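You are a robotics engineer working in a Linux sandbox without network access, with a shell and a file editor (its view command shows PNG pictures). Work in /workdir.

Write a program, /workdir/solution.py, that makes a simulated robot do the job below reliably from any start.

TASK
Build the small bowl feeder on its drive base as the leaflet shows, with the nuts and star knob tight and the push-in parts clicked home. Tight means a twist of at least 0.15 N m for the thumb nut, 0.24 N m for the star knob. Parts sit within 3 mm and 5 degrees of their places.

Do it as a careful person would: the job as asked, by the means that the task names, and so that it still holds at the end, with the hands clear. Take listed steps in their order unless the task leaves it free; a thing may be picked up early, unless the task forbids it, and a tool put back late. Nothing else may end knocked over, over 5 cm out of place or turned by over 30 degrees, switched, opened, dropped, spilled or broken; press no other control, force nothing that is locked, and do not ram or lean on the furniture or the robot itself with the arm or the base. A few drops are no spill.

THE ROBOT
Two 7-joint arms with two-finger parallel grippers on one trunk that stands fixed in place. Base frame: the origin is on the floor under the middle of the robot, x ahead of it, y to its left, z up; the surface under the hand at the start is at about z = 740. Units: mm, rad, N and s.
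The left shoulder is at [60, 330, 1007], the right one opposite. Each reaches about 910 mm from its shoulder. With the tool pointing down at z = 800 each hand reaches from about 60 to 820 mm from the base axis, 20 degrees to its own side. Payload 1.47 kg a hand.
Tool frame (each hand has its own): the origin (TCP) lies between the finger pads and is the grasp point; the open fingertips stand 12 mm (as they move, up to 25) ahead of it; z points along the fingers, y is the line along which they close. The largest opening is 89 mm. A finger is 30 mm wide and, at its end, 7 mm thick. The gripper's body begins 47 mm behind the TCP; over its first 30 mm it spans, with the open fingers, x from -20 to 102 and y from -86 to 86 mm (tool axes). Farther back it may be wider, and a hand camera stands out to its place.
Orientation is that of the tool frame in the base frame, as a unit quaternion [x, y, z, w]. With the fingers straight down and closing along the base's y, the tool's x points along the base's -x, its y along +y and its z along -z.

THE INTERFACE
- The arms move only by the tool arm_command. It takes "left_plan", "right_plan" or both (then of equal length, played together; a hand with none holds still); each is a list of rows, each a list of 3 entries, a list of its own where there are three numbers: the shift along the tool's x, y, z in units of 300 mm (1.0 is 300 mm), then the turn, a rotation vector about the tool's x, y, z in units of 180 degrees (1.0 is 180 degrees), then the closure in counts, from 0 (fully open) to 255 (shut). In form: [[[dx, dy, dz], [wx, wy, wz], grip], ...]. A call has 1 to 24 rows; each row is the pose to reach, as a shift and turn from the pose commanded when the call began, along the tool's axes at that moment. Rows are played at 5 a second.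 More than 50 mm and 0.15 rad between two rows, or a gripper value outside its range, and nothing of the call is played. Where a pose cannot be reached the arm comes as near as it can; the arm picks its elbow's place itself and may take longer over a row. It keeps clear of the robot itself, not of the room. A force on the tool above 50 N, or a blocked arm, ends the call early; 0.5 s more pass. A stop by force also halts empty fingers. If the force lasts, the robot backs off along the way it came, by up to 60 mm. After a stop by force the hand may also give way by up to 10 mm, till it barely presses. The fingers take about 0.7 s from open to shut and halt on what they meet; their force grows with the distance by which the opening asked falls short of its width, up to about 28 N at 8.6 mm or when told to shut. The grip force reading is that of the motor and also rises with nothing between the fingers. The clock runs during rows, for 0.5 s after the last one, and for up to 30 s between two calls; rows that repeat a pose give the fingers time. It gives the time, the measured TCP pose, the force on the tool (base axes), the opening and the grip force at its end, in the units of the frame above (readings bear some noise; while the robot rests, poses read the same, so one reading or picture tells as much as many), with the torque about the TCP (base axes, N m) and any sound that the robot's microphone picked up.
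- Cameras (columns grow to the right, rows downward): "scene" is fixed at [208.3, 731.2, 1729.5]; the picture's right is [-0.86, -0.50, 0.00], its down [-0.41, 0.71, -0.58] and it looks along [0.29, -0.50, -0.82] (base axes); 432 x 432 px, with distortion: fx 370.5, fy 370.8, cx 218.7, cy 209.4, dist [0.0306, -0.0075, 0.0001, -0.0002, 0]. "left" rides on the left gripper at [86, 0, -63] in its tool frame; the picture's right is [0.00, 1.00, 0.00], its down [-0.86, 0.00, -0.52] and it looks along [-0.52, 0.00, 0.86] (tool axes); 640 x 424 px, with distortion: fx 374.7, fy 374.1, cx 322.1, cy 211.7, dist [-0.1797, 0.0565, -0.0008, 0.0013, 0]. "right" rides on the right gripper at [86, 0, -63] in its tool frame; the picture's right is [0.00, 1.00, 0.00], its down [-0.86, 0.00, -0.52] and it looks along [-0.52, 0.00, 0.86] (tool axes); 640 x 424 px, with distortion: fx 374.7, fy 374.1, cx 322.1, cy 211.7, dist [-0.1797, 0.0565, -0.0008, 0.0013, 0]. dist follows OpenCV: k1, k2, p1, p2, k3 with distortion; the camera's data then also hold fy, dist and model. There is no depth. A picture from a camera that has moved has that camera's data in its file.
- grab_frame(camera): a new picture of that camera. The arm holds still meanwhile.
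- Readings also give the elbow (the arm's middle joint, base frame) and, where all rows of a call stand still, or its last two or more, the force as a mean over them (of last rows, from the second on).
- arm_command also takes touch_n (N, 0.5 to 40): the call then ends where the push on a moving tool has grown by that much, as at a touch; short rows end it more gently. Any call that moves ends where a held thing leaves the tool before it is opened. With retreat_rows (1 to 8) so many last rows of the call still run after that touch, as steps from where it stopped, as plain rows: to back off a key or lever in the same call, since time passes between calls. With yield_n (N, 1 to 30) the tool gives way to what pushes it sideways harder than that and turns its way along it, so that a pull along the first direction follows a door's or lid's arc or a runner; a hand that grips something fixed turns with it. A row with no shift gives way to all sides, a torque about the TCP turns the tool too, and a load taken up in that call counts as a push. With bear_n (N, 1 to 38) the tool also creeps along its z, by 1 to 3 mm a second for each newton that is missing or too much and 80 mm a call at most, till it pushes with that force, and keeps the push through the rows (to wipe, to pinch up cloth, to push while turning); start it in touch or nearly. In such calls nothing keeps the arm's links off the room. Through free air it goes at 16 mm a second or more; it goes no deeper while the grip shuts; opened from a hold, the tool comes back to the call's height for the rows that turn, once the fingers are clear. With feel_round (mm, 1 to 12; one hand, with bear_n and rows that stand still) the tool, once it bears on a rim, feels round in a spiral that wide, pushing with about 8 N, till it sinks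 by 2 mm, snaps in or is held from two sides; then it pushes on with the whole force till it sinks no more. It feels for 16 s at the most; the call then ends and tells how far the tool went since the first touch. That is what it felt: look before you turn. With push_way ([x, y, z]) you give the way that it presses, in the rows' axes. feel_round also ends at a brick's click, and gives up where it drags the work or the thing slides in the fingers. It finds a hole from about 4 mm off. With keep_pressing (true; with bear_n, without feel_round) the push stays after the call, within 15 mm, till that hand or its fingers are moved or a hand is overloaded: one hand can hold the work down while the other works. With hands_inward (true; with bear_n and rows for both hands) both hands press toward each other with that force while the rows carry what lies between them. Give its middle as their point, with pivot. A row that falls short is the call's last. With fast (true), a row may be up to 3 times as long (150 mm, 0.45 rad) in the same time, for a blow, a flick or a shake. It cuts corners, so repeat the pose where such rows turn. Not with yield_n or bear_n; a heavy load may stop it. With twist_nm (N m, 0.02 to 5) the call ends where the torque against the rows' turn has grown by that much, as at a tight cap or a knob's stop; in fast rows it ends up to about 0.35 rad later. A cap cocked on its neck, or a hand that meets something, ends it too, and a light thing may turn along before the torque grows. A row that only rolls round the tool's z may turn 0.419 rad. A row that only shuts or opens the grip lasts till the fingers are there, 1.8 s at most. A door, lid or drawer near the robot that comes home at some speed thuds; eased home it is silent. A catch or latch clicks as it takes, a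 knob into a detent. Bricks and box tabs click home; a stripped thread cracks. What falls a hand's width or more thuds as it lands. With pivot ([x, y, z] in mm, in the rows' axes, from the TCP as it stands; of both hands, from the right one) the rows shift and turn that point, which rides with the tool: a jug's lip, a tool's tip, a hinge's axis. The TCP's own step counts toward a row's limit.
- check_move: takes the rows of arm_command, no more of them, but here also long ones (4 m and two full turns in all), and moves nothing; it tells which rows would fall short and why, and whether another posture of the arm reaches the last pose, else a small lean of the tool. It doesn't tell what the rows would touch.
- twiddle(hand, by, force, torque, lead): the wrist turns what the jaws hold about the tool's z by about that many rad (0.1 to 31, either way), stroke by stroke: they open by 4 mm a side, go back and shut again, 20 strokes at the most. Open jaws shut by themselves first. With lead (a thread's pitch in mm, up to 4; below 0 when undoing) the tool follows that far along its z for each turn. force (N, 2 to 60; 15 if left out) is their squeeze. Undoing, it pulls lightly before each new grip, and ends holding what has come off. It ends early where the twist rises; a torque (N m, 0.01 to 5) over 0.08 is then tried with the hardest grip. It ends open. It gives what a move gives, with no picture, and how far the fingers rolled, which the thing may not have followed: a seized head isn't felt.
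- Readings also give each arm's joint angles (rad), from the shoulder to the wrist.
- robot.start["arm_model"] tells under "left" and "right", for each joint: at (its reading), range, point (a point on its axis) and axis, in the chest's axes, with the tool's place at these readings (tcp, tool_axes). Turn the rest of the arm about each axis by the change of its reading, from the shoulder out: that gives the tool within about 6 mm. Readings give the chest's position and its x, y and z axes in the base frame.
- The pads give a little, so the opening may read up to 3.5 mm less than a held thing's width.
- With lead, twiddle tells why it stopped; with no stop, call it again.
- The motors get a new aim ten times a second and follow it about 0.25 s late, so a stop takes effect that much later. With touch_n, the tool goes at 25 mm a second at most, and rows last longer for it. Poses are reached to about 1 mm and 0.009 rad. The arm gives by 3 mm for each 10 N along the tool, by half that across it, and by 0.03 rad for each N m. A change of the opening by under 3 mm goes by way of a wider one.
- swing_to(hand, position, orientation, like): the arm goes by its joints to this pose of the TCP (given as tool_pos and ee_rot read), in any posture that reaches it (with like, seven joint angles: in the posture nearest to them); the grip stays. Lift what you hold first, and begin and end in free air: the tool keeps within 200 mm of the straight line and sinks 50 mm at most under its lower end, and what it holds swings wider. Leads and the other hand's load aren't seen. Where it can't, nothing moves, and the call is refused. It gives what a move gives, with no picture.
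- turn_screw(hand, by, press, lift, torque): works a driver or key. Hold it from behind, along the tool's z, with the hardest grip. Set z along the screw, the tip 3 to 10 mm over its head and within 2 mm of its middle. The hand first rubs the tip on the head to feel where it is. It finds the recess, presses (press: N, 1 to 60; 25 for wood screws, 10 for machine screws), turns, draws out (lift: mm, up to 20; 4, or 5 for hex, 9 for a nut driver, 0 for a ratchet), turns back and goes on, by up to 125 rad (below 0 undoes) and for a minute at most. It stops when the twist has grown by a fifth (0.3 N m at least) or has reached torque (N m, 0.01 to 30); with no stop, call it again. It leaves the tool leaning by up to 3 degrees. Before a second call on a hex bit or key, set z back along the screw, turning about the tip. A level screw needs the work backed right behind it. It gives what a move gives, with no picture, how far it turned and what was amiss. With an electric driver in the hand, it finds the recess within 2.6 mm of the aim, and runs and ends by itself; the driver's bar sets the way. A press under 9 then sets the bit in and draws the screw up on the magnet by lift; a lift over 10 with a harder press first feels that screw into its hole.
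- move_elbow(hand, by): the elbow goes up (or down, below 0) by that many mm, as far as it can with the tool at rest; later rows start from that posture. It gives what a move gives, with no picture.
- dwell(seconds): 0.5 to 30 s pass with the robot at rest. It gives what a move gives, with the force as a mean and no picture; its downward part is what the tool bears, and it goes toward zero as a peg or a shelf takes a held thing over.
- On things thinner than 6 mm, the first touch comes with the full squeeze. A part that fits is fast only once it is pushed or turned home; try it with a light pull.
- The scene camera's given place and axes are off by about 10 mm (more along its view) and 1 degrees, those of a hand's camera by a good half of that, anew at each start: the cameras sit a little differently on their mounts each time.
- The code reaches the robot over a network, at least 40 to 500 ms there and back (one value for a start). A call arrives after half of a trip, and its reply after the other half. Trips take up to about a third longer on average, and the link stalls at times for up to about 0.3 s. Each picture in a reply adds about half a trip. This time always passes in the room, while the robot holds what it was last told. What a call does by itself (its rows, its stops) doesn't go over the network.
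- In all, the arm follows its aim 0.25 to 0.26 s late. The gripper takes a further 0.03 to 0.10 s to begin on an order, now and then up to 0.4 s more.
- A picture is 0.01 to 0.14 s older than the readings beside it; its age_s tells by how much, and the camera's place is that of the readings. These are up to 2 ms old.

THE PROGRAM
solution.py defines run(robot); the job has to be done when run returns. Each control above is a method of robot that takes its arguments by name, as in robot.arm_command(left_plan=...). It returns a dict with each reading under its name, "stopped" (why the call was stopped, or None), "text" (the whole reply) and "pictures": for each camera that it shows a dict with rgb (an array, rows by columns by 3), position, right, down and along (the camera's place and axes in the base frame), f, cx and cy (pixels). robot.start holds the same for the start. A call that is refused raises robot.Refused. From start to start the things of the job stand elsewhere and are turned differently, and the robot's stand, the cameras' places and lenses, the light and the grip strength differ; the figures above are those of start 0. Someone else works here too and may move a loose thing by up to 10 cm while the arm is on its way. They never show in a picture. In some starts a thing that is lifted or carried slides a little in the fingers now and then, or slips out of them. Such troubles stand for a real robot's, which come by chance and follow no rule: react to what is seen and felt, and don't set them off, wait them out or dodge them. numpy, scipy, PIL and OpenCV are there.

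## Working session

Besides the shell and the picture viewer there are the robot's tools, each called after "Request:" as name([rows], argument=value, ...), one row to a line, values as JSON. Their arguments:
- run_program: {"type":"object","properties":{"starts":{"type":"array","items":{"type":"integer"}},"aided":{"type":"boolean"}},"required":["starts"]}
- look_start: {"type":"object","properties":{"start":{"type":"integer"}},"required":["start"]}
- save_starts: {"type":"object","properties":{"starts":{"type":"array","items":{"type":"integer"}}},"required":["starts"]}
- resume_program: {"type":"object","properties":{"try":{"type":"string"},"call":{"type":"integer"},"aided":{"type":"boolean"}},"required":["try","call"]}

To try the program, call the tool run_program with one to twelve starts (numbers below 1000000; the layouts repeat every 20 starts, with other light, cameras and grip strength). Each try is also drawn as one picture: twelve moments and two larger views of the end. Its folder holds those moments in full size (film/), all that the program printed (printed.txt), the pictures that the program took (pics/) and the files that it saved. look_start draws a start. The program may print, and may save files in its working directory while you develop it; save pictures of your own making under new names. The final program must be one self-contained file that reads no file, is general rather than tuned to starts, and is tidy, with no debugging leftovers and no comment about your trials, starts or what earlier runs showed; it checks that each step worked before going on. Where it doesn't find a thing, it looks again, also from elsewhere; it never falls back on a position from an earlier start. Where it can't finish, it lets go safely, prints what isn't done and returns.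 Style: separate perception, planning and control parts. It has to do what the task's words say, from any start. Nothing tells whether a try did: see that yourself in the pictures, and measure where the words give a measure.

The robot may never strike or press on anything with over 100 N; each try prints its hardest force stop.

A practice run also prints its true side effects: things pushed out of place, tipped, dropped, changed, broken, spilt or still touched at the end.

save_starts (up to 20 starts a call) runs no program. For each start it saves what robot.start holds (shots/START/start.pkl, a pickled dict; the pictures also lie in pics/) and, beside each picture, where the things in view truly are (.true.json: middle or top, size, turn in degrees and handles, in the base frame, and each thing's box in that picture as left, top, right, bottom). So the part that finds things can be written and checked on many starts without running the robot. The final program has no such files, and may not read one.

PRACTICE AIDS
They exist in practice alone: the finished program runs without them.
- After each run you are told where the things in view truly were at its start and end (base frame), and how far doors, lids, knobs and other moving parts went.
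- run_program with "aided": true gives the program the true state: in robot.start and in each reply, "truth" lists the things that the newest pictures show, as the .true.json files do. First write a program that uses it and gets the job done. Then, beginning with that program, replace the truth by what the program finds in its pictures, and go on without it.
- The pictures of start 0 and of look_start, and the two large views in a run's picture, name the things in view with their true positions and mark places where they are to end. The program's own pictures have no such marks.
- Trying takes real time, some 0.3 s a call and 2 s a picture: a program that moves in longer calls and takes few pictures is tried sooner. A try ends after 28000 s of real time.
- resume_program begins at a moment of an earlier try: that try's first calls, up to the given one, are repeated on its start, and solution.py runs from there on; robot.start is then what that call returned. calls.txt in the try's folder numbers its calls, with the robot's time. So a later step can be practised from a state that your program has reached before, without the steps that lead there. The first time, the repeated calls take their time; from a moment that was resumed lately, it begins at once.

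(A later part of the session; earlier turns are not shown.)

```bash
cd /workdir && cat src/40_search.py src/50_kinematics.py
```

```text
def best_views(views, thing, count=4):
    """The pictures that show most of a thing, and from nearest."""
    points = place(thing.pose, thing.shape.corners[::max(1, len(thing.shape.corners) // 24)])

    def merit(view):
        shown = view.inside(view.project(points), 4) & ~hidden(points, view.eye, view.fingers)
        return shown.mean() / np.linalg.norm(view.eye - thing.middle)
    return [view for view in sorted(views, key=merit, reverse=True)[:count] if merit(view) > 0]


def firmness(colour):
    """How surely a face shows its colour; bare metal mirrors what is round it."""
    return 0.3 if colour in ("metal", "grey") else 0.7


@cache
class Dots:
    """Dots spread over a shape's faces, with the sides from which each can be seen."""
    SIDES = Rotation.from_euler("yz", np.c_[np.arccos(np.linspace(-0.99, 0.99, 120)), 2.4 * np.arange(120)]).apply(UP)

    def __init__(self, shape):
        chance, whole = np.random.default_rng(0), Thing(shape, np.eye(4))
        corners, normals, colours = map(np.array, zip(*(
            ([ring.mean(0), ring[k - 1], ring[k]], normal, colour) for solid in shape.solids
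            for ring, normal, colour in solid.faces() if colour in COLOURS for k in range(len(ring)))))
        areas = np.linalg.norm(np.cross(corners[:, 1] - corners[:, 0], corners[:, 2] - corners[:, 0]), axis=1)
        shares = areas / [np.sqrt(areas[colours == colour].sum()) for colour in colours]
        picks = chance.choice(len(areas), 260 + int(1.5 * shape.extent), p=shares / shares.sum())
        points = np.einsum("nk,nkj->nj", chance.dirichlet([1, 1, 1], len(picks)), corners[picks])
        seen = np.array([~hidden(points, shape.centre + 2000 * side, whole) & (normals[picks] @ side > -0.2)
                         for side in self.SIDES])
        keep = seen.mean(0) > 0.03
        for hole in (hole for solid in shape.solids for hole in solid.holes if solid.closed):
            keep &= (abs(points[:, 2] - hole[0, 2]) > 0.01) | (np.linalg.norm(points - hole.mean(0), axis=1) > np.ptp(hole, axis=0)[:2].min() / 2)
        self.points, self.normals, self.seen = np.float32(points[keep]), np.float32(normals[picks[keep]]), seen[:, keep]
        self.inks = np.array([INKS.index(colour) for colour in colours[picks[keep]]])
        self.firmness = np.float32([firmness(colour) for colour in colours[picks[keep]]])
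        self.keyed, self.centre = self.points[self.inks == INKS.index(shape.key)], shape.centre

    def agreement(self, poses, sketches):
        """For each pose, the evidence that its visible dots gather, and how much of them is seen."""
        gathered, shown = np.zeros((2, len(poses)))
        for sketch in sketches:
            frames = np.float32(sketch.into @ poses)
            turns, shifts = frames[:, :3, :3], frames[:, :3, 3]
            away = np.einsum("ni,nij->nj", shifts, turns) + self.centre
            sight = np.float32(-unit(away))
            cells, visible = sketch.cells(self.points @ turns.transpose(0, 2, 1) + shifts[:, None])
            weights = (sight @ self.normals.T).clip(0) * (self.seen[(sight @ self.SIDES.T).argmax(1)] & visible)
            sharpness = min(1.0, 350 / np.linalg.norm(away, axis=1).mean()) ** 2 * 4 / len(self.points)
            gathered += sharpness * (weights * sketch.evidence(cells, self.inks, self.firmness)).sum(1)
            shown += sharpness * weights.sum(1)
        return gathered, shown


def fit_colours(shape, spot, sketches, standing):
    """The best few poses round a spot by their colours: upright on the table, or else any way round."""
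    dots, chance = Dots(shape), np.random.default_rng(0)
    may_shift, may_turn = ([1, 1, 0], [0, 0, shape.fold > 0]) if standing else ([1, 1, 1], [1, 1, 1])

    def posed(turns, middles):
        return poses_of(turns.as_matrix(), middles - turns.apply(shape.centre))

    def merit(turns, middles):
        poses = posed(turns, middles)
        sunk = TABLE_Z - poses[:, 2, 3] - (poses[:, 2, :3] @ dots.points.T).min(1)
        return dots.agreement(poses, sketches)[0] - 0.05 * (sunk - 1).clip(0)

    count = 500 if standing else 3000
    turns = Rotation.from_rotvec(chance.uniform(-PI, PI, (count, 3)) * may_turn) if standing else Rotation.from_quat(chance.normal(size=(count, 4)))
    middles = spot + chance.normal(0, 3, (count, 3)) - turns.apply(chance.choice(dots.keyed, count) - shape.centre)
    middles[:, 2] = TABLE_Z + shape.centre[2] if standing else middles[:, 2]
    merits = merit(turns, middles)
    for boldness, kept in zip(np.geomspace(1, 0.12, 12), np.geomspace(count / 30, count / 120 + 4, 12).astype(int)):
        parents = np.repeat(np.argsort(-merits)[:kept], 16)
        steps = boldness * chance.normal(size=(2, len(parents), 3)) * (np.arange(len(parents)) % 16 > 0)[:, None]
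        turns = Rotation.from_rotvec(0.25 * steps[0] * may_turn) * turns[parents]
        middles = middles[parents] + (2 + 0.08 * shape.extent) * steps[1] * may_shift
        merits = merit(turns, middles)
        best = merits.reshape(kept, 16).argmax(1) + 16 * np.arange(kept)
        turns, middles, merits = turns[best], middles[best], merits[best]
    found = []
    for k in np.argsort(-merits):
        thing = Thing(shape, posed(turns, middles)[k])
        if merits[k] > 0.7 * merits.max() > 0 and all(thing.deviation(other.pose)[1] > 0.45 for other in found):
            found.append(thing)
    return found[:4]


def grid(area, cell):
    return np.dstack(np.meshgrid(*(np.arange(low, high, cell) for low, high in area.T), [0.0])[:3])


def patches(shape, sketches, area, levels):
    """Places where the pictures agree that a shape's key colour lies, the likeliest first."""
    cell, size = 3.0, min(np.ptp(Dots(shape).keyed, axis=0)[:2].min(), 120.0)
    points, votes = grid(area, cell), []
    for level in levels:
        gathered, shown = np.zeros((2, *points.shape[:2]), np.float32)
        for sketch in sketches:
            cells, visible = sketch.cells(place(sketch.into, points + level * UP))
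            gathered += visible * sketch.evidence(cells, INKS.index(shape.key), 0.2)
            shown += visible
        gathered, shown = (cv2.GaussianBlur(sums, (0, 0), max(2.4, size / 4) / cell) for sums in (gathered, shown))
        votes.append(gathered / (shown + 1))
    best, span = np.max(votes, 0), 2 * int(0.7 * shape.radius / cell) + 3
    peaks = (best == cv2.dilate(best, np.ones((span, span)))) & (best > 0.01)
    return (points[peaks] + np.array(levels)[np.argmax(votes, 0)[peaks], None] * UP)[np.argsort(-best[peaks])]


def overlap(a, b):
    """Whether two things would take up the same room."""
    small, large = sorted((a, b), key=lambda thing: thing.shape.extent)
    points = place(inverse(large.pose) @ small.pose, 0.7 * small.shape.skin[::3] + 0.3 * small.shape.centre)
    return np.any([(points @ solid.normals.T < solid.offsets).all(1) for solid in large.shape.solids], 0).mean() > 0.15


class Search:
    """Finds things in a set of pictures; the others that are known hide them and explain colours away."""
    SURE = 0.55

    def __init__(self, views, table, known):
        self.views, self.table, self.known = views, table, list(known)
        self.sketches = {view: Sketch(view, table, known) for view in views}

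    def identify(self, shape, spot, standing):
        """The likeliest pose of a shape at a spot, known to stand on the table or not. Its score covers colours and edges."""
        views = best_views(self.views, Thing(shape, pose(spot - shape.centre)), 5)
        sketches, fits = [self.sketches[view] for view in views], []

        def polish(guesses, leeway, doubts=(2.5, 2, 1.5, 1, 1)):
            for guess in guesses:
                thing = refine(guess, views, self.known, leeway, doubts=doubts)
                gathered, shown = Dots(shape).agreement(thing.pose[None], sketches)
                fits.append((replace(thing, score=0.65 * thing.score + 0.35 * gathered[0] / (shown[0] + 0.25)), thing.score))

        def best():
            usual = np.mean([thing.seen for thing, _ in fits] or 1) + 1
            return max(fits, default=[Thing(shape, pose(spot), 0.0)], key=lambda fit:
                       fit[0].score + 0.04 * fit[0].standing + 0.65 * (fit[1] - 0.3) * (fit[0].seen / usual - 1))[0]
        for leeway in [ON_TABLE] if standing else [ON_TABLE, FREE]:
            guesses = fit_colours(shape, spot, sketches, leeway is ON_TABLE)
            polish(guesses, leeway)
            if 0.1 < best().score < 0.65:
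                polish(guesses, leeway, (10, 6, 4, 2, 1.5, 1, 1))
        if not standing:
            middle = best().pose @ pose(shape.centre)
            polish([Thing(shape, middle @ pose(turn=PI * axis) @ pose(-shape.centre)) for axis in np.eye(3)], FREE, (5, 3, 2, 1.5, 1, 1))
        return best()

    def candidates(self, shape, count, area, standing):
        heights = Dots(shape).keyed[:, 2]
        levels = [min(40.0, (heights.mean() + heights.max()) / 2)] if standing else np.arange(6, 215, 8)
        found = []
        for spot in patches(shape, self.sketches.values(), area, TABLE_Z + np.array(levels))[:count + 4]:
            sure = [thing for thing in found if thing.score > self.SURE]
            if len(sure) <= count and all(np.linalg.norm(thing.middle - spot) > shape.extent for thing in sure):
                found.append(self.identify(shape, spot, standing))
        return found

    def find(self, wanted, area, standing=True, enough=0.33):
        """Up to the wanted number of each shape within an area. Where two claim a place, the better fit wins."""
        found, lacking = [], dict(wanted)
        candidates = [thing for shape, count in wanted.items() for thing in self.candidates(shape, count, area, standing)]
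        for thing in sorted(candidates, key=lambda thing: -thing.score):
            if lacking[thing.shape] and thing.score > enough and not any(overlap(thing, other) for other in self.known + found):
                lacking[thing.shape] -= 1
                found.append(thing)
        for thing, sketch in itertools.product(found, self.sketches.values()):
            sketch.draw(thing)
        self.known += found
        return found


def find_bench(views):
    """The area of the table and the leaflet on it, from where any picture shows bare table."""
    cell, room = 4.0, np.array([[100.0, -800.0], [1060.0, 800.0]])
    points = grid(room, cell) + TABLE_Z * UP
    votes, shown = np.zeros((2, *points.shape[:2]))
    for sketch in (Sketch(view, room, []) for view in views):
        cells, visible = sketch.cells(place(sketch.into, points))
        votes, shown = votes + visible * sketch.fits[0].take(cells) / 255, shown + visible
    bare = cv2.morphologyEx(np.uint8(votes > 0.25 * shown + 0.1), cv2.MORPH_OPEN, None)
    count, _, boxes, _ = cv2.connectedComponentsWithStats(bare)
    if count < 2:
        return None, None
    left, top, width, height, _ = boxes[1 + boxes[1:, 4].argmax()]
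    table = room[0] + cell * np.array([[left, top], [left + width, top + height]])
    leaflet, around = Thing(LEAFLET, np.eye(4), 0.0), grid(cell * np.array([[-64, -64], [65, 65]]), cell)
    for yaw in np.radians(np.arange(-90, 90, 2)):
        x, y, _ = np.moveaxis(place(upright(yaw=-yaw), around), 2, 0)
        inside = (abs(x) < 97) & (abs(y) < 210)
        front, sides = (abs(x + 105) < 8) & (abs(y) < 210), (abs(x + 37) < 60) & (abs(abs(y) - 218) < 8)
        weights = np.float32(front / front.sum() / 2 + sides / sides.sum() / 2 - 2 * inside / inside.sum())
        _, score, _, (column, row) = cv2.minMaxLoc(cv2.filter2D(np.float32(bare), -1, weights, borderType=cv2.BORDER_CONSTANT))
        if score > leaflet.score:
            leaflet = Thing(LEAFLET, upright(*points[row, column], yaw), score)
    return table, leaflet if leaflet.score > 0.5 else None
# ======================================================================================
# Planning
# ======================================================================================

def pointing_down(position, yaw, lean=0.0):
    """The tool pointing down. At yaw 0 its camera looks ahead; lean tips the fingers that way."""
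    return upright(*position, yaw) @ pose(turn=(0, PI - lean, 0))


def tool_yaw(tools):
    return np.arctan2(-tools[..., 0, 1], tools[..., 1, 1])


def backed_off(tools, by):
    """Poses of the tool drawn back along its fingers."""
    return tools @ pose((0, 0, -by))


class Arm:
    """The kinematics of one arm, in the posture with the elbow up. Most methods take a stack of poses."""
    REST = np.array([0.0, 0.0, 0.0, 1.8, 0.0, 1.34, 0.0])
    MOVING = [0, 1, 3, 4, 5, 6]
    STRAIGHTEST = 0.62      # the elbow's angle, a little short of full stretch
    CROSSING = 225.0        # how far it may work on the side of the other arm, which waits there

    def __init__(self, model, chest):
        self.at = np.array(model["at"])
        self.limits = np.array(model["range"])
        self.points = place(chest, model["point"])
        self.axes = np.array(model["axis"]) @ chest[:3, :3].T
        self.tool = np.eye(4)
        self.tool[:3] = np.c_[np.transpose(model["tool_axes"]), model["tcp"]]
        self.tool = chest @ self.tool
        self.shoulder = self.points[1]
        self.sense, self.side = np.sign(self.axes[0, 2]), np.sign(self.shoulder[1])
        self.waiting = pointing_down([330, 430 * self.side, 1100], 0.75 * PI * self.side)

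    def forward(self, joints):
        """The tool's poses, and a point on each joint's axis with that axis."""
        turns, shifts, points, axes = np.tile(np.eye(3), (len(joints), 1, 1)), np.zeros((len(joints), 3)), [], []
        for point, axis, angles in zip(self.points, self.axes, (joints - self.at).T[..., None, None]):
            points.append(turns @ point + shifts)
            axes.append(turns @ axis)
            cross = np.cross(np.eye(3), axis)
            turns = turns @ (np.eye(3) + np.sin(angles) * cross + (1 - np.cos(angles)) * (cross @ cross))
            shifts = points[-1] - turns @ point
        return poses_of(turns, shifts) @ self.tool, np.stack(points, 1), np.stack(axes, 1)

    def polar(self, tools):
        """Bearing and distance from the shoulder, and the wrist's roll (0 with the camera outward)."""
        dx, dy = (tools[..., :2, 3] - self.shoulder[:2]).T
        bearing = np.arctan2(dy, dx)
        return bearing, np.hypot(dx, dy), wrap(tool_yaw(tools) - bearing - PI)

    def solve(self, tools):
        """The joint angles for poses of the tool, and which of those poses the arm can take."""
        bearing, _, roll = self.polar(tools)
        joints = np.tile(self.REST, (len(tools), 1))
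        joints[:, 0], joints[:, 6] = self.sense * bearing, -self.sense * roll
        for _ in range(22):
            now, points, axes = self.forward(joints)
            turn = Rotation.from_matrix(tools[:, :3, :3] @ now[:, :3, :3].mT).as_rotvec()
            error = np.c_[(tools[:, :3, 3] - now[:, :3, 3]) / 300, turn]
            if np.abs(error).max() < 1e-3:
                break
            slope = np.dstack([np.cross(axes, now[:, None, :3, 3] - points) / 300, axes])[:, self.MOVING]
            step = np.linalg.solve(slope @ slope.mT + 1e-3 * np.eye(6), slope @ error[..., None])[..., 0]
            joints[:, self.MOVING] += step * 0.5 / np.abs(step).max(1, keepdims=True).clip(0.5)
            joints[:, 3] = joints[:, 3].clip(self.STRAIGHTEST)
        margin = np.minimum(joints - self.limits[:, 0], self.limits[:, 1] - joints)
        ends = np.stack([tools[:, :3, 3], points[:, 5], points[:, 6]], 1)
        clear = ((ends[..., 1] * self.side > -self.CROSSING) & (ends[..., 0] > 130)
                 & (np.linalg.norm(ends[..., :2] - self.shoulder[:2], axis=2) > 150)).all(1)
        return joints, (np.abs(error).max(1) < 2e-3) & (margin.min(1) > 0.05) & (margin[:, 6] > 0.25) & (joints[:, 5] > 0.3) & clear

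    @staticmethod
    def strain(joints):
        """How awkward postures are: near full stretch, or with the wrist near the end of its travel."""
        return 5 * (0.85 - joints[:, 3]).clip(0) + 3 * (np.abs(joints[:, 6]) - 2.2).clip(0) + 0.3 * np.abs(joints[:, 4])
```

```bash
cd /workdir && cat src/55_clearance.py src/60_grasps.py
```

```text
LEAST_GAPS = np.array([0.8, 1.5, 3, 4, 4, 5, 5, 8, 5, 6, 5])       # round each of the hand's boxes


def crowding(gaps):
    """The cost of the gaps round the hand's boxes; infinite where one is too small."""
    return np.where((gaps >= LEAST_GAPS).all(-1), 1.5 * (1 - gaps / (2.5 * LEAST_GAPS + 3)).clip(0).sum(-1), np.inf)


@cache
def hand_points(opening, spacing=np.inf):
    """For each of the hand's boxes its corners, or a lattice of points through it, in the tool's frame."""
    lattices = [np.array(list(itertools.product(*(np.linspace(low, high, int((high - low) / spacing) + 2)
                                                  for low, high in box.reshape(3, 2))))) for box in gripper_boxes(opening)]
    return [np.vstack([points, points * [1, -1, 1]]) for points in lattices]


def table_gaps(tools, width):
    """How high each of the hand's boxes stays above the table, from open to shut on a width."""
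    corners = np.hstack([hand_points(width), hand_points(width + SPARE_OPENING)])
    return np.einsum("nj,bkj->nbk", tools[:, 2, :3], corners).min(2) + tools[:, 2, 3:] - TABLE_Z


def box_gaps(points, opening):
    """How near points in the tool's frame come to each of the hand's boxes."""
    boxes, points = gripper_boxes(opening), np.c_[points[:, 0], np.abs(points[:, 1]), points[:, 2]]
    gaps = np.full(len(boxes), 25.0)
    points = points[((points > boxes[:, ::2].min(0) - 25) & (points < boxes[:, 1::2].max(0) + 8)).all(1)]
    if len(points):
        outside = np.maximum(boxes[:, None, ::2] - points, points - boxes[:, None, 1::2]).clip(0)
        gaps = np.minimum(gaps, np.sqrt((outside ** 2).sum(2).min(1)))
    return gaps


class Obstacles:
    """The surfaces that a hand has to keep off, as points and as a map of heights."""
    CELL, CORNER, CELLS = 4.0, np.array([0.0, -900.0]), np.array([300, 450])
    LINK_RADIUS = 55

    def __init__(self, things):
        self.points = np.vstack([place(thing.pose, thing.shape.skin) for thing in things] + [np.zeros((1, 3))])
        heights = np.full(self.CELLS, TABLE_Z, np.float32)
        np.maximum.at(heights, self.cells(self.points), self.points[:, 2])
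        self.maps = {0: heights}

    def cells(self, points):
        return tuple(np.moveaxis(((points[..., :2] - self.CORNER) / self.CELL).clip(0, self.CELLS - 1).astype(int), -1, 0))

    def height(self, points, within):
        """The height of the tallest thing within a distance of each point."""
        if within not in self.maps:
            size = 2 * round(within / self.CELL) + 1
            self.maps[within] = cv2.dilate(self.maps[0], cv2.getStructuringElement(cv2.MORPH_ELLIPSE, (size, size)))
        return self.maps[within][self.cells(points)]

    def gaps(self, tool, opening):
        points = self.points[self.points[:, 2] > tool[2, 3] - 90]
        return box_gaps(place(inverse(tool), points), opening)

    def spare_links(self, arm, joints):
        """For each posture, whether the forearm and the wrist keep clear."""
        points = arm.forward(joints)[1]
        spine = np.vstack([np.linspace(points[:, 3], points[:, 5], 9), np.linspace(points[:, 5], points[:, 6], 4)])
        return (spine[..., 2] - self.height(spine, self.LINK_RADIUS)).min(0) > self.LINK_RADIUS


def straight(start, goal, step, turn_step=0.12):
    """Poses along the direct way, the goal included."""
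    turn = rotation_vector(inverse(start) @ goal)
    count = max(1, int(np.ceil(max(distance(start, goal) / step, np.linalg.norm(turn) / turn_step))))
    return [shifted(start @ pose(turn=turn * k / count), (goal[:3, 3] - start[:3, 3]) * k / count)
            for k in range(1, count + 1)]


def paced(way, step):
    """A way as poses that are at most a step, and a row's turn, apart."""
    dense = [way[0]] + [tool for start, goal in itertools.pairwise(way) for tool in straight(start, goal, 4, 0.02)]
    rows = dense[:1]
    for tool, following in itertools.pairwise(dense):
        if distance(rows[-1], following) > step or np.linalg.norm(rotation_vector(inverse(rows[-1]) @ following)) > 0.13:
            rows.append(tool)
    return rows[1:] + dense[-1:]


def sweep(arm, start, goal, bulge, easing):
    """Poses round the shoulder from one pose to another, swerving aside and leaning less on the way."""
    ends = np.array([[*arm.polar(tool), *rotation_vector(upright(yaw=-tool_yaw(tool)) @ tool @ pose(turn=(0, -PI, 0))), tool[2, 3]]
                     for tool in (start, goal)])
    chord, change = goal[:3, 3] - start[:3, 3], np.abs(ends[1] - ends[0])
    turning = change[0] + change[2] + change[3:6].sum() + 3 * easing * np.abs(ends[:, 3:6]).max()
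    count = int((np.hypot(*chord[:2]) + 2 * abs(bulge)) / 20 + turning / 0.1) + 2
    way, arch = np.linspace(*ends, count), np.sin(np.linspace(0, PI, count))[:, None]
    bearing, reach, roll = way[:, :3].T
    positions = np.c_[arm.shoulder[0] + reach * np.cos(bearing), arm.shoulder[1] + reach * np.sin(bearing), way[:, 6]]
    turns = (Rotation.from_rotvec(np.outer(bearing + roll + PI, UP)) * Rotation.from_rotvec(way[:, 3:6] * (1 - easing * arch))
             * Rotation.from_rotvec([0, PI, 0]))
    return poses_of(turns.as_matrix(), positions + bulge * arch * unit(np.cross(UP, chord)))


def lifted(way, needs):
    """A way raised to the heights that it needs, in one climb and one descent."""
    along = np.r_[0, np.cumsum(np.linalg.norm(np.diff(way[:, :2, 3], axis=0), axis=1))]
    needs = needs.copy()
    needs[[0, -1]] = np.maximum(needs, way[:, 2, 3])[[0, -1]]
    needs = np.minimum(np.maximum.accumulate(needs), np.maximum.accumulate(needs[::-1])[::-1])
    way = way.copy()
    way[:, 2, 3] = (needs - 1.3 * np.abs(along[:, None] - along)).max(1)
    return way


def plan_route(arm, obstacles, table, start, goal, opening, load=None, headroom=120.0):
    """The way between two poses, without the upright legs at its ends; None if there is none.

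    An empty hand keeps some headroom over the table. A load goes low and round things
    where it can, so that it would not fall far."""
    body = np.vstack(hand_points(opening, 22.0))
    if load:
        body, headroom = np.vstack([body, place(load.pose, load.shape.skin[::4]), place(load.pose, load.shape.corners)]), 0
    side, over = (14, 14) if load else (22, 22)
    routes = []
    for easing, bulge in itertools.product((0, 1), (0, 60, -60, 130, -130, 220, -220)):
        if abs(bulge) > 0.7 * distance(start, goal):
            continue
        way = sweep(arm, start, goal, bulge, easing)
        points = body @ way[:, :3, :3].mT + way[:, None, :3, 3]
        floor = np.maximum(obstacles.height(points, side) + over, TABLE_Z + headroom)
        way = lifted(way, way[:, 2, 3] + (floor - points[..., 2]).max(1))
        track = np.concatenate([[start], way, [goal]]) @ (load.pose if load else np.eye(4))
        track, harm = track[:, :3, 3], 1.0
        if load:
            near_edge = ((track[:, :2] < table[0] + 70) | (track[:, :2] > table[1] - 70)).any(1)
            harm = (1 + (track[:, 2] - TABLE_Z) / 100 + 2 * (obstacles.height(track, side) > TABLE_Z + 5) + 2 * near_edge)[1:]
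        routes.append((np.sum(harm * np.linalg.norm(np.diff(track, axis=0), axis=1)) * (1 + easing), way))
    for _, way in sorted(routes, key=lambda route: route[0]):
        joints, possible = arm.solve(way)
        legs = straight(start, way[0], 20)[1:] + straight(goal, way[-1], 20)[1:]
        if (possible[1:].all() and np.abs(np.diff(joints, axis=0)).max() < 0.7 and obstacles.spare_links(arm, joints)[1:].all()
                and all(obstacles.gaps(tool, opening).min() > 0.5 for tool in legs)):
            return way
    return None


def viewpoints(arm, obstacles, target, span, roll):
    """Poses that the arm can take with its camera aimed at a point, from about a span away."""
    bearing = np.arctan2(*(target - arm.shoulder)[1::-1])
    tools = []
    for farther, lean in itertools.product((0, 60, 120), (0, -0.25, 0.2, -0.5, 0.45, -0.8)):
        tool = pointing_down((0, 0, 0), bearing + PI + roll, lean)
        tools.append(shifted(tool, target - place(tool @ MOUNT, (0, 0, span + farther))))
    tools = np.array(tools)
    points = np.vstack(hand_points(FULL_OPENING, 22.0)) @ tools[:, :3, :3].mT + tools[:, None, :3, 3]
    clear = (points[..., 2] - obstacles.height(points, 22).clip(TABLE_Z + 70)).min(1) > 25
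    return tools[arm.solve(tools)[1] & clear]
@dataclass(eq=False)
class Grasp:
    """A way to hold a kind of part: the tool's pose in the part's frame."""
    shape: Shape
    pinch: Pinch
    pose: np.ndarray
    cost: float

    @property
    def opening(self):
        return self.pinch.width + SPARE_OPENING if self.pinch.width else 0.0

    @cached_property
    def possible(self):
        """Whether the hand keeps clear of the part itself."""
        lowest = place(self.pose, hand_points(self.pinch.width)[0])[:, 2].min()
        gaps = box_gaps(place(inverse(self.pose), self.shape.skin), self.opening)
        return lowest >= self.pinch.floor and (gaps >= np.minimum(LEAST_GAPS, 3)).all()

    @cached_property
    def standoff(self):
        """How far back the hand has to be for its fingers to be well clear of the part."""
        rear = place(inverse(self.pose), self.shape.corners)[:, 2].min()
        return float(np.clip(fingertip(self.opening) - rear + 25, 50, 85))


def symmetries(shape):
    count = shape.fold or 24
    return np.array([upright(yaw=k * 2 * PI / count) for k in range(count)])


@cache
def grasps(shape):
    """All grasps of a shape that differ by more than its symmetry. Off the middle of the pads they cost more."""
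    found = []
    for rank, pinch in enumerate(PINCHES[shape]):
        yaws = {"x": [90, 270], "y": [0, 180], "z": [0, 180], "round": range(0, 360, 20)}[pinch.axis]
        yaws = [yaw for yaw in yaws if yaw < 360 / (shape.fold or 24)]
        holds = [(across, depth, abs(across) / 4.5 + 2.5 * (1 - depth / pinch.depth) + 0.3 * rank)
                 for across in (0, 6, -6, 11, -11) for depth in {pinch.depth, max(2.2, pinch.depth / 2), 2.2}]
        for yaw, lean, (across, depth, cost) in itertools.product(np.radians(yaws), np.radians(range(-180, 180, 15)), holds):
            tool = pose(pinch.point, (PI / 2 * (pinch.axis == "z"), 0, 0)) @ pointing_down((0, 0, 0), yaw, lean)
            found.append(Grasp(shape, pinch, tool @ pose((across, 0, depth - fingertip(pinch.width))), cost))
    return found


def posture_cost(tools, width):
    """The cost of the tool's lean; infinite where it leans too far or would meet the table."""
    lean, sideways = np.arccos(-tools[:, 2, 2].clip(-1, 1)), np.abs(np.arcsin(tools[:, 2, 1].clip(-1, 1)))
    cost = np.where((lean < 1.33) & (sideways < 0.65), 1.5 * lean + 2.5 * lean ** 2 + 2 * sideways, np.inf)
    return np.where((table_gaps(tools, width) >= LEAST_GAPS).all(1), cost, np.inf)


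def levelled(part):
    """A part's pose, spun about its own axis till its y axis is level if the part is round."""
    return part.pose @ upright(yaw=np.arctan2(part.pose[2, 1], part.pose[2, 0]) * (part.shape.fold == 0))


def set_downs(grasp):
    """Ways to let a held part go just over the table, as the part's poses over the origin with their costs.

    Upright is best; leaning so little that it rights itself comes next, and lying is last."""
    shape = grasp.shape
    foot = shape.corners[shape.corners[:, 2] < 0.1, :2]
    foot = np.ptp(foot, axis=0).min() / 2
    tools = np.array([grasp.pose] + [pose(turn=(side, 0, 0)) @ pointing_down((0, 0, 0), 0, lean)
                                     for side in (0, 0.6, -0.6) for lean in np.radians(range(-75, 46, 15))])
    parts = tools @ inverse(grasp.pose)
    sink = TABLE_Z - (parts[:, 2, :3] @ shape.corners.T).min(1) - parts[:, 2, 3]
    parts[:, 2, 3] += sink
    drop = (LEAST_GAPS + 0.7 - table_gaps(parts @ grasp.pose, grasp.pinch.width)).max(1).clip(0)
    parts[:, 2, 3] += drop
    parts[:, :2, 3] = -(parts[:, :3, :3] @ shape.centre)[:, :2]
    tilt = np.arccos(parts[:, 2, 2].clip(-1, 1))
    cost = (np.minimum(14 * (tilt / np.arctan2(foot, shape.centre[2])) ** 2, 18 + 2 * tilt) + 30 * (tilt - 1.75).clip(0)
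            + np.where(drop < 14, drop / (1 + foot / 4), np.inf) + posture_cost(parts @ grasp.pose, grasp.pinch.width))
    return parts[np.isfinite(cost)], cost[np.isfinite(cost)]


@dataclass
class Transfer:
    """The carrying of a part: by which arm, how held, and the tool's poses at both ends."""
    arm: Arm
    grasp: Grasp
    pick: np.ndarray
    goal: np.ndarray
    cost: float


def cheapest_first(options, patience=60):
    """Plans in about the order of their cost, from options that give their least cost and a maker of plans."""
    waiting = []
    for least, make in sorted((option for option in options if np.isfinite(option[0])), key=lambda option: option[0]):
        while waiting and waiting[0].cost < least + 1.5:
            yield waiting.pop(0)
        plans = make()
        if plans is not None:
            waiting, patience = sorted(waiting + plans, key=lambda plan: plan.cost), patience - 1
        if not patience:
            break
    yield from waiting


class Planner:
    """Chooses how a part is to be held and carried, among the other things on the table."""

    def __init__(self, arms, table, others, failures):
        self.arms, self.table, self.obstacles = arms, table, Obstacles(others)
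        self.failures = failures        # poses of the tool at which something went wrong

    def stances(self, tools, grasp, arms):
        """For each arm, those of the tool's poses that it can take and leave, with their costs and wrist angles."""
        costs = posture_cost(tools, grasp.pinch.width)
        tools, costs = tools[np.isfinite(costs)], costs[np.isfinite(costs)]
        for failed in self.failures:
            costs += 2 * ((np.linalg.norm(tools[:, :3, 3] - failed[:3, 3], axis=1) < 25)
                          & ((tools[:, :3, :3] * failed[:3, :3]).sum((1, 2)) > 2.8))

        @cache
        def room(k):
            return crowding(np.minimum(*(self.obstacles.gaps(backed_off(tools[k], by), grasp.opening) for by in (0, 35))))
        found = {arm: [] for arm in self.arms}
        for arm in arms if len(tools) else ():
            joints, possible = arm.solve(np.vstack([tools, backed_off(tools, grasp.standoff)]))
            possible = (possible & self.obstacles.spare_links(arm, joints)).reshape(2, -1).all(0)
            strain = arm.strain(joints).reshape(2, -1).max(0)
            found[arm] = [(tools[k], costs[k] + strain[k] + room(k), joints[k, 6])
                          for k in np.flatnonzero(possible) if np.isfinite(room(k))]
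        return found

    def transfers(self, grasp, picks, goals, extra=0.0, holder=None):
        """The best few pairs of poses for picking up and putting down. A holder has picked up already."""
        if not (holder or grasp.possible):
            return None
        starts = {holder.arm: [(holder.tool, 0.0, 0.0)]} if holder else self.stances(picks, grasp, self.arms)
        ends = self.stances(goals, grasp, [arm for arm in starts if starts[arm]])
        plans = [Transfer(arm, grasp, pick, goal, grasp.cost + extra + cost + more + 0.2 * abs(wrist - later))
                 for arm in starts for pick, cost, wrist in starts[arm] for goal, more, later in ends[arm]]
        return sorted(plans, key=lambda plan: plan.cost)[::3][:4]

    @staticmethod
    def least(places, grasp):
        return posture_cost(places @ grasp.pose, grasp.pinch.width).min()

    def to_seat(self, part, seat):
        """Plans that take a part straight to its seat."""
        turns = symmetries(part.shape)
        picks, seats = levelled(part) @ turns, seat @ turns
        return cheapest_first((grasp.cost + self.least(picks, grasp) + self.least(seats[:1], grasp),
                               partial(self.transfers, grasp, picks @ grasp.pose, seats @ grasp.pose))
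                              for grasp in grasps(part.shape) if grasp.pose[2, 2] < -0.2)

    def free_spots(self, part, seat):
        """Open places on the table, handy for an arm that reaches the seat well, with their costs."""
        points = grid(self.table + [[100], [-100]], 20.0).reshape(-1, 3)
        half = part.shape.radius if part.pose[2, 2] > 0.9 and part.shape.height < 100 else part.shape.extent
        cost = np.hypot(*(points - part.middle)[:, :2].T) / 200 + np.hypot(*(points - seat[:3, 3])[:, :2].T) / 500
        for room, dearer in ((25, 99), (45, 2), (70, 1), (110, 0.6)):
            cost += dearer * (self.obstacles.height(points, round(half + room)) > TABLE_Z + 1)
        cost += np.min([sum((np.abs(np.hypot(*(at - arm.shoulder)[..., :2].T) - 480) - slack).clip(0) / 25
                            for at, slack in ((points, 130), (seat[:3, 3], 220))) for arm in self.arms], 0)
        spots = []
        for k in np.argsort(cost):
            if len(spots) < 6 and cost[k] < 50 and all(np.linalg.norm(points[k] - spot) > 90 for spot, _ in spots):
                spots.append((points[k], cost[k]))
        return spots

    def to_table(self, part, seat, held=None):
        """Plans that stand a part on open table, or bring it nearer to that. Held is a hand with its grasp."""
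        picks, spots, options = levelled(part) @ symmetries(part.shape), self.free_spots(part, seat), []
        spins = np.array([upright(yaw=yaw) for yaw in np.arange(12) * PI / 6])

        def plans(grasp, down, cost):
            found = []
            for spot, dearer in spots:
                more = self.transfers(grasp, picks @ grasp.pose, pose(spot) @ spins @ down @ grasp.pose, cost + dearer, held and held[0])
                if more is None or len(found) > 4:
                    return found or None
                found += more
            return found
        for grasp in [held[1]] if held else grasps(part.shape):
            least = 0.0 if held else self.least(picks, grasp)
            if np.isfinite(least):
                downs, costs = set_downs(grasp)
                for k in np.argsort(costs)[:8 if held else 2]:
                    rest = costs[k] - self.least(downs[k][None], grasp)
                    options.append((grasp.cost + least + costs[k], partial(plans, grasp, downs[k], rest)))
        return cheapest_first(options)
```

```bash
cd /workdir && cat src/70_hand.py src/80_bench.py
```

```text
# ======================================================================================
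# Control
# ======================================================================================

class Trouble(Exception):
    """Something that did not work out as planned."""


class Slipped(Trouble):
    """A part has left the fingers."""


class Stuck(Exception):
    """The job cannot go on."""


class Link:
    """The robot, its latest readings, and whether the last catch that it heard took or let go."""

    def __init__(self, robot):
        self.robot, self.reading, self.latched = robot, robot.start, False

    def call(self, control, **arguments):
        try:
            self.reading = getattr(self.robot, control)(**arguments)
        except self.robot.Refused as refusal:
            raise Trouble(f"{control} was refused: {refusal}") from refusal
        for sound in re.findall("snap|pop", str(self.reading.get("heard"))):
            self.latched = sound == "snap"
        return self.reading


class Hand:
    """One arm with its gripper and its camera."""
    SHUT = 255
    GIVE = 0.15             # mm by which the arm yields sideways for each newton

    def __init__(self, link, side):
        self.link, self.side = link, side
        chest = np.eye(4)
        chest[:3] = np.c_[np.transpose(link.reading["chest axes"]), link.reading["chest position"]]
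        self.arm = Arm(link.reading["arm_model"][side], chest)
        self.camera = Camera()
        self.closure = 0
        self.load = None        # the part in the fingers, with its pose in the tool's frame

    def read(self, name):
        return self.link.reading[f"{self.side}_{name}"]

    @property
    def tool(self):
        return pose(self.read("tool_pos"), Rotation.from_quat(self.read("ee_rot")).as_rotvec())

    @property
    def opening(self):
        return self.read("gripper_width")

    def look(self):
        picture = self.link.robot.grab_frame(camera=self.side)["pictures"][self.side]
        return View(picture, self.camera, self.tool, self.opening)

    def play(self, way, **options):
        """Passes through poses of the tool, and tells whether nothing stopped it."""
        for first in range(0, len(way), 23):
            into = inverse(self.tool)
            rows = [[((into @ tool)[:3, 3] / 300).tolist(), (rotation_vector(into @ tool) / PI).tolist(), self.closure]
                    for tool in way[first:first + 23]]
            stopped = self.link.call("arm_command", **{f"{self.side}_plan": rows}, **options)["stopped"]
            if self.load and (self.opening < 1.5 or "left the tool" in str(stopped)):
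                raise Slipped(f"the {self.load.shape.name} slipped out of the fingers")
            if stopped:
                return False
        return True

    def follow(self, *legs):
        """Goes through free air, with a short halt after each leg so as not to cut the corner."""
        way, end = [], self.tool
        for leg in legs:
            rows = paced([end, *leg], 24 if self.load else 44)
            way, end = way + rows + rows[-1:] * (len(rows) > 1), rows[-1]
        if not self.play(way) or distance(self.tool, end) > 10:
            raise Trouble(f"the {self.side} arm did not get through: {self.link.reading['stopped'] or 'out of reach'}")

    def settle(self, goal):
        """Corrects the pose till the readings show the goal."""
        for _ in range(3):
            if distance(self.tool, goal) < 0.3 and np.linalg.norm(rotation_vector(inverse(self.tool) @ goal)) < 0.004:
                break
            self.play(straight(self.tool, goal, 20) + [goal])

    def feel(self, goal, force, step):
        """Goes straight towards a pose till it meets that much force; tells whether it met none."""
        return self.play(straight(self.tool, goal, step), touch_n=force)

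    def swing(self, goal):
        """Goes to a pose by the joints, which also brings the elbow back up."""
        self.link.call("swing_to", hand=self.side, position=goal[:3, 3].tolist(), like=self.arm.solve(goal[None])[0][0].tolist(),
                       orientation=Rotation.from_matrix(goal[:3, :3]).as_quat().tolist())

    def aim_fingers(self, opening):
        self.closure = int(np.clip(round(self.SHUT * (1 - opening / FULL_OPENING)), 0, self.SHUT))

    def set_fingers(self, opening):
        self.aim_fingers(opening)
        self.play([self.tool])

    def approach(self, goal):
        """Brings the empty fingers to a pose along their own line, minding any touch."""
        lined_up = backed_off(goal, -place(inverse(goal), self.tool[:3, 3])[2])
        if distance(self.tool, lined_up) > 1.5:
            self.follow([lined_up])
        if self.feel(goal, 5, 5.0):
            self.settle(goal)
        elif distance(self.tool, goal) > 1.5:
            self.follow([lined_up])
            raise Trouble("the fingers met something on their way in")

    def grip(self, shape, grasp, goal):
        """Shuts the fingers, which have been brought to a goal, on a part."""
        self.set_fingers(0)
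        if abs(self.opening - grasp.pinch.width) > 2.5 + 0.08 * grasp.pinch.width:
            width = self.opening
            self.let_go(grasp)
            raise Trouble(f"the fingers shut to {width:.0f} mm, which does not fit the {shape.name}")
        miss = inverse(self.tool) @ goal
        self.load = Thing(shape, pose(miss[:3, 3] * [1, 0, 1], rotation_vector(miss) * [0, 1, 0]) @ inverse(grasp.pose))

    def let_go(self, grasp):
        """Opens the fingers and draws them back clear of the part."""
        self.load = None
        self.set_fingers(grasp.opening)
        self.follow([backed_off(self.tool, grasp.standoff)])

    def push(self, goal, force):
        """Pushes down to a little below a pose's height, giving way to what presses from the side."""
        sideways = np.array(self.read("ft_force")) * [1, 1, 0]
        way = self.GIVE * sideways * (np.linalg.norm(sideways) > 2.5) + (goal[2, 3] - 2 - 0.3 * force - self.tool[2, 3]) * UP
        self.feel(shifted(self.tool, way), force, 1.5)

    def insert(self, seat, step):
        """Lowers the load into its seat; where it lands on the rim, tries again a little to the side."""
        goal = seat @ inverse(self.load.pose)

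        def height():
            return self.tool[2, 3] - goal[2, 3]
        for hop in np.vstack([[0, 0, 0], circle(0.9, 0, sides=5), circle(1.9, 0, sides=10)]):
            self.settle(shifted(goal, hop + max(step.entry + 2.5, min(height(), step.passage + 3)) * UP))
            if height() > 25:
                self.feel(shifted(goal, hop + 12 * UP), 3, 4.0)
            if height() < 25:
                self.feel(shifted(goal, hop - 2 * UP), 3, 2.5)
            if step.entry - 4 < height() < step.entry - 1 and not step.pitch:
                self.push(goal, 5)
            if height() < step.entry - 2.3:
                break
            self.follow([shifted(self.tool, 2.5 * UP)])
        else:
            raise Trouble(f"the {step.shape.name} did not find its seat")
        for force in () if step.pitch else (8, 12, 16, 20):
            if self.link.latched if step.clicks else force > 8 and height() < 1.2:
                break
            self.push(goal, force)

    def press(self, goal):
        """Presses with shut fingertips, which stand just over a part, till it clicks."""
        self.feel(shifted(goal, -2 * UP), 3, 3.0)
        for force in (12, 20, 30):
            if not self.link.latched:
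                self.push(goal, force)

    def screw(self, home, step):
        """Turns a part between the open fingers till it is tight; home is where the tool will then be."""
        height = self.tool[2, 3] - home[2, 3]
        for _ in range(5):
            reply = self.link.call("twiddle", hand=self.side, by=20.0, lead=step.pitch, torque=step.torque)
            self.aim_fingers(self.opening)
            if reply["stopped"]:
                return "torque" in reply["stopped"]
            height = max(0.0, height - step.pitch * abs(reply["fingers rolled"]) / (2 * PI))
            self.settle(pointing_down(home[:3, 3] + height * UP, tool_yaw(self.tool)))
        return False
# ======================================================================================
# The job
# ======================================================================================

class Bench:
    """What is known of the table and the things on it, and the looks that keep it true."""
    ROOM = np.array([[200.0, -800.0], [1060.0, 800.0]])
    # Parts are sought from the most telling to the least; those that look alike are sought together.
    GROUPS = [(FULL_RACK, BOWL, PLATE, COIL), (SPRING, SWITCH, RAIL, CONE), (RELAY, STAR, NUT, KNOB, SENSOR, FUSE)]

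    def __init__(self, hands):
        self.hands, self.table, self.things, self.base = hands, self.ROOM, [], None

    def known(self, *apart):
        return [thing for thing in self.things if not thing.lost and thing not in apart]

    def route(self, hand, goal, opening):
        obstacles = Obstacles(self.known())
        for headroom in (120, 40):
            way = plan_route(hand.arm, obstacles, self.table, hand.tool, goal, round(max(opening, hand.opening)), None, headroom)
            if way is not None:
                return way
        return None

    def travel(self, hand, goal, opening=FULL_OPENING):
        """Takes an empty hand to a pose, once the other is out of the way."""
        for other in self.hands:
            if other is not hand:
                self.park(other)
        self.go(hand, goal, opening)

    def go(self, hand, goal, opening):
        way = self.route(hand, goal, opening)
        if way is None:
            raise Trouble(f"the {hand.side} hand has no clear way")
        if distance(hand.tool, way[0]) > 15 and opening > hand.opening + 15:
            hand.follow(way[:1])
        hand.aim_fingers(opening)
        if abs(hand.read("joint angles")[2]) > 0.45:
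            hand.follow(way[:1], way[1:])
            hand.swing(way[-1])
            hand.follow([goal])
        else:
            hand.follow(way[:1], way[1:], [goal])

    def park(self, hand):
        if distance(hand.tool, hand.arm.waiting) > 20:
            try:
                self.go(hand, hand.arm.waiting, hand.opening)
            except Trouble:
                hand.play(straight(hand.tool, shifted(hand.tool, (TABLE_Z + 300 - hand.tool[2, 3]) * UP), 5), touch_n=10)
                hand.swing(hand.arm.waiting)

    def overview(self):
        """Pictures of the whole table from above everything on it."""
        views = []
        for hand in self.hands:
            for y, facing in ((386, 1), (66, 1), (254, -1), (574, -1)):
                self.travel(hand, pointing_down([510, y * hand.arm.side, 1080], facing * hand.arm.side * PI / 2))
                views.append(hand.look())
        return views

    def looks_at(self, target, span, rolls=(2.1, 0.0, -2.1), hands=None, clear=False):
        """Pictures of a point from several sides, each by the first hand that can; if asked, only with a clear sight."""
        views, known = [], self.known()
        hands = hands or sorted(self.hands, key=lambda hand: np.linalg.norm(hand.arm.shoulder - target))
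        for roll in rolls:
            choices = ((hand, tool) for hand in hands for turned in (0, 0.45, -0.45)
                       for tool in viewpoints(hand.arm, Obstacles(known), target, span, roll * hand.arm.side + turned)
                       if not (clear and any(hidden(target[None], (tool @ MOUNT)[:3, 3], thing)[0] for thing in known))
                       and self.route(hand, tool, FULL_OPENING) is not None)
            for hand, tool in itertools.islice(choices, 1):
                self.travel(hand, tool)
                views.append(hand.look())
        return views

    def second_looks(self):
        """Pictures of the table's quarters from other sides than in the overview."""
        corners = self.table.mean(0) + np.ptp(self.table, axis=0) * np.array([[-1, 1], [1, 1], [1, -1], [-1, -1]]) / [5, 4]
        return [view for corner in corners for view in self.looks_at(np.r_[corner, TABLE_Z], 400, (2.5, -0.5))]

    def find_base(self):
        """Finds the table and the drive base, and learns from the base how the cameras sit. Gives the pictures."""
        views = []
        for looks in (self.overview, self.second_looks):
            views += looks()
            table, leaflet = find_bench(views)
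            self.table, self.things = self.ROOM if table is None else table, [leaflet] if leaflet else []
            for self.base in Search(views, self.table, self.things).find({BASE: 1}, self.table, enough=0.2):
                calibrate([self.base], views, [], (16, 10, 6, 2))
                block_over = Thing(Shape("tall things", [block(*np.ptp(self.table, axis=0), 0, 185, "any")], "any"),
                                   upright(*self.table.mean(0), TABLE_Z))
                self.things += [block_over]
                for hand in self.hands[::-1]:
                    views += self.looks_at(place(self.base.pose, (-10, -45, 0)), 350, hands=[hand])
                calibrate([self.base], views, [], (16, 10, 6, 4, 2, 1.5, 1))
                self.table, leaflet = find_bench(views)
                self.things = [self.base, leaflet] if leaflet else [self.base]
                return views
        raise Trouble("the drive base is nowhere to be seen")

    def survey(self):
        """Finds all that is on the table. A part that is not seen stays on the list as lost."""
        views, lacking = self.find_base(), {FULL_RACK: 1, **LOOSE}
        for looks in (list, self.second_looks):
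            if any(lacking.values()):
                views += looks()
                search = Search(views, self.table, self.things)
                for group in self.GROUPS:
                    for thing in search.find({shape: lacking[shape] for shape in group if lacking[shape]}, self.table):
                        self.things.append(thing)
                        lacking[thing.shape] -= 1
        calibrate([thing for thing in self.things if thing.shape.plain], views,
                  [thing for thing in self.things if not thing.shape.plain], (2, 1, 1))
        for rack in [thing for thing in self.things if thing.shape is FULL_RACK]:
            rack.shape = RACK
            self.things += [Thing(shape, rack.pose @ at) for shape, at in IN_RACK]
        missing = [shape for shape, _ in IN_RACK] * lacking.pop(FULL_RACK) + [shape for shape in lacking for _ in range(lacking[shape])]
        self.things += [Thing(shape, upright(*self.table.mean(0), TABLE_Z), lost=True) for shape in missing]

    def relocate(self, part):
        """Looks for a lost part: round where it was last known, from more sides, and then all over the table."""
        last = np.r_[part.middle[:2].clip(self.table[0] + 60, self.table[1] - 60), TABLE_Z + 30]
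        near = np.array([last[:2] - 220, last[:2] + 220]).clip(*self.table)
        views, feeder = [], place(self.base.pose, (0, -50, 60))
        for looks, area in ((partial(self.looks_at, last, 340), near),
                            (partial(self.looks_at, last, 400, (-1.1, 1.1), self.hands[::-1]), self.table),
                            (self.overview, self.table), (self.second_looks, self.table),
                            (partial(self.looks_at, feeder, 260, (2.5, 1.5, 0.5, -0.5, -1.5, -2.5)), self.table)):
            views += looks()
            self.check_neighbours(views, last)
            for found in Search(views, self.table, self.known()).find({part.shape: 1}, area, standing=False, enough=0.25):
                if not (found.standing and found.score > Search.SURE):
                    views += self.looks_at(found.middle, 220, clear=True)
                    found = Search(best_views(views, found, 5), self.table, self.known()).identify(part.shape, found.middle, False)
                if found.score > 0.36:
                    part.pose, part.lost = found.pose, False
                    return
        raise Trouble(f"the {part.shape.name} is nowhere to be seen")

    def check_neighbours(self, views, spot):
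        """Marks parts round a spot as lost if the pictures show that they have been knocked away."""
        for thing in self.known():
            if thing.shape in PINCHES and np.hypot(*(thing.middle - spot)[:2]) < 200:
                seen = refine(thing, best_views(views, thing, 3), self.known(thing), np.array([1, 1, 1, 0, 0, 0.02]), doubts=(2, 1))
                thing.lost = seen.seen > 250 and seen.score < 0.17

    def confirm(self, part, hand):
        """Looks at a part that the hand is about to grip, and corrects its pose. Gives the correction."""
        views, others = [hand.look()], self.known(part)
        if part.standing:
            seen = refine(part, views, others, doubts=(8, 4, 2, 1.5, 1, 1))
        else:
            seen = refine(part, views, others, np.array([2, 2, 0, 0, 0, 0]), pose(part.middle))
        if seen.score < 0.3:
            part.lost = True
            raise Trouble(f"the {part.shape.name} is not where it was")
        correction, part.pose = seen.pose @ inverse(part.pose), seen.pose
        return correction
```

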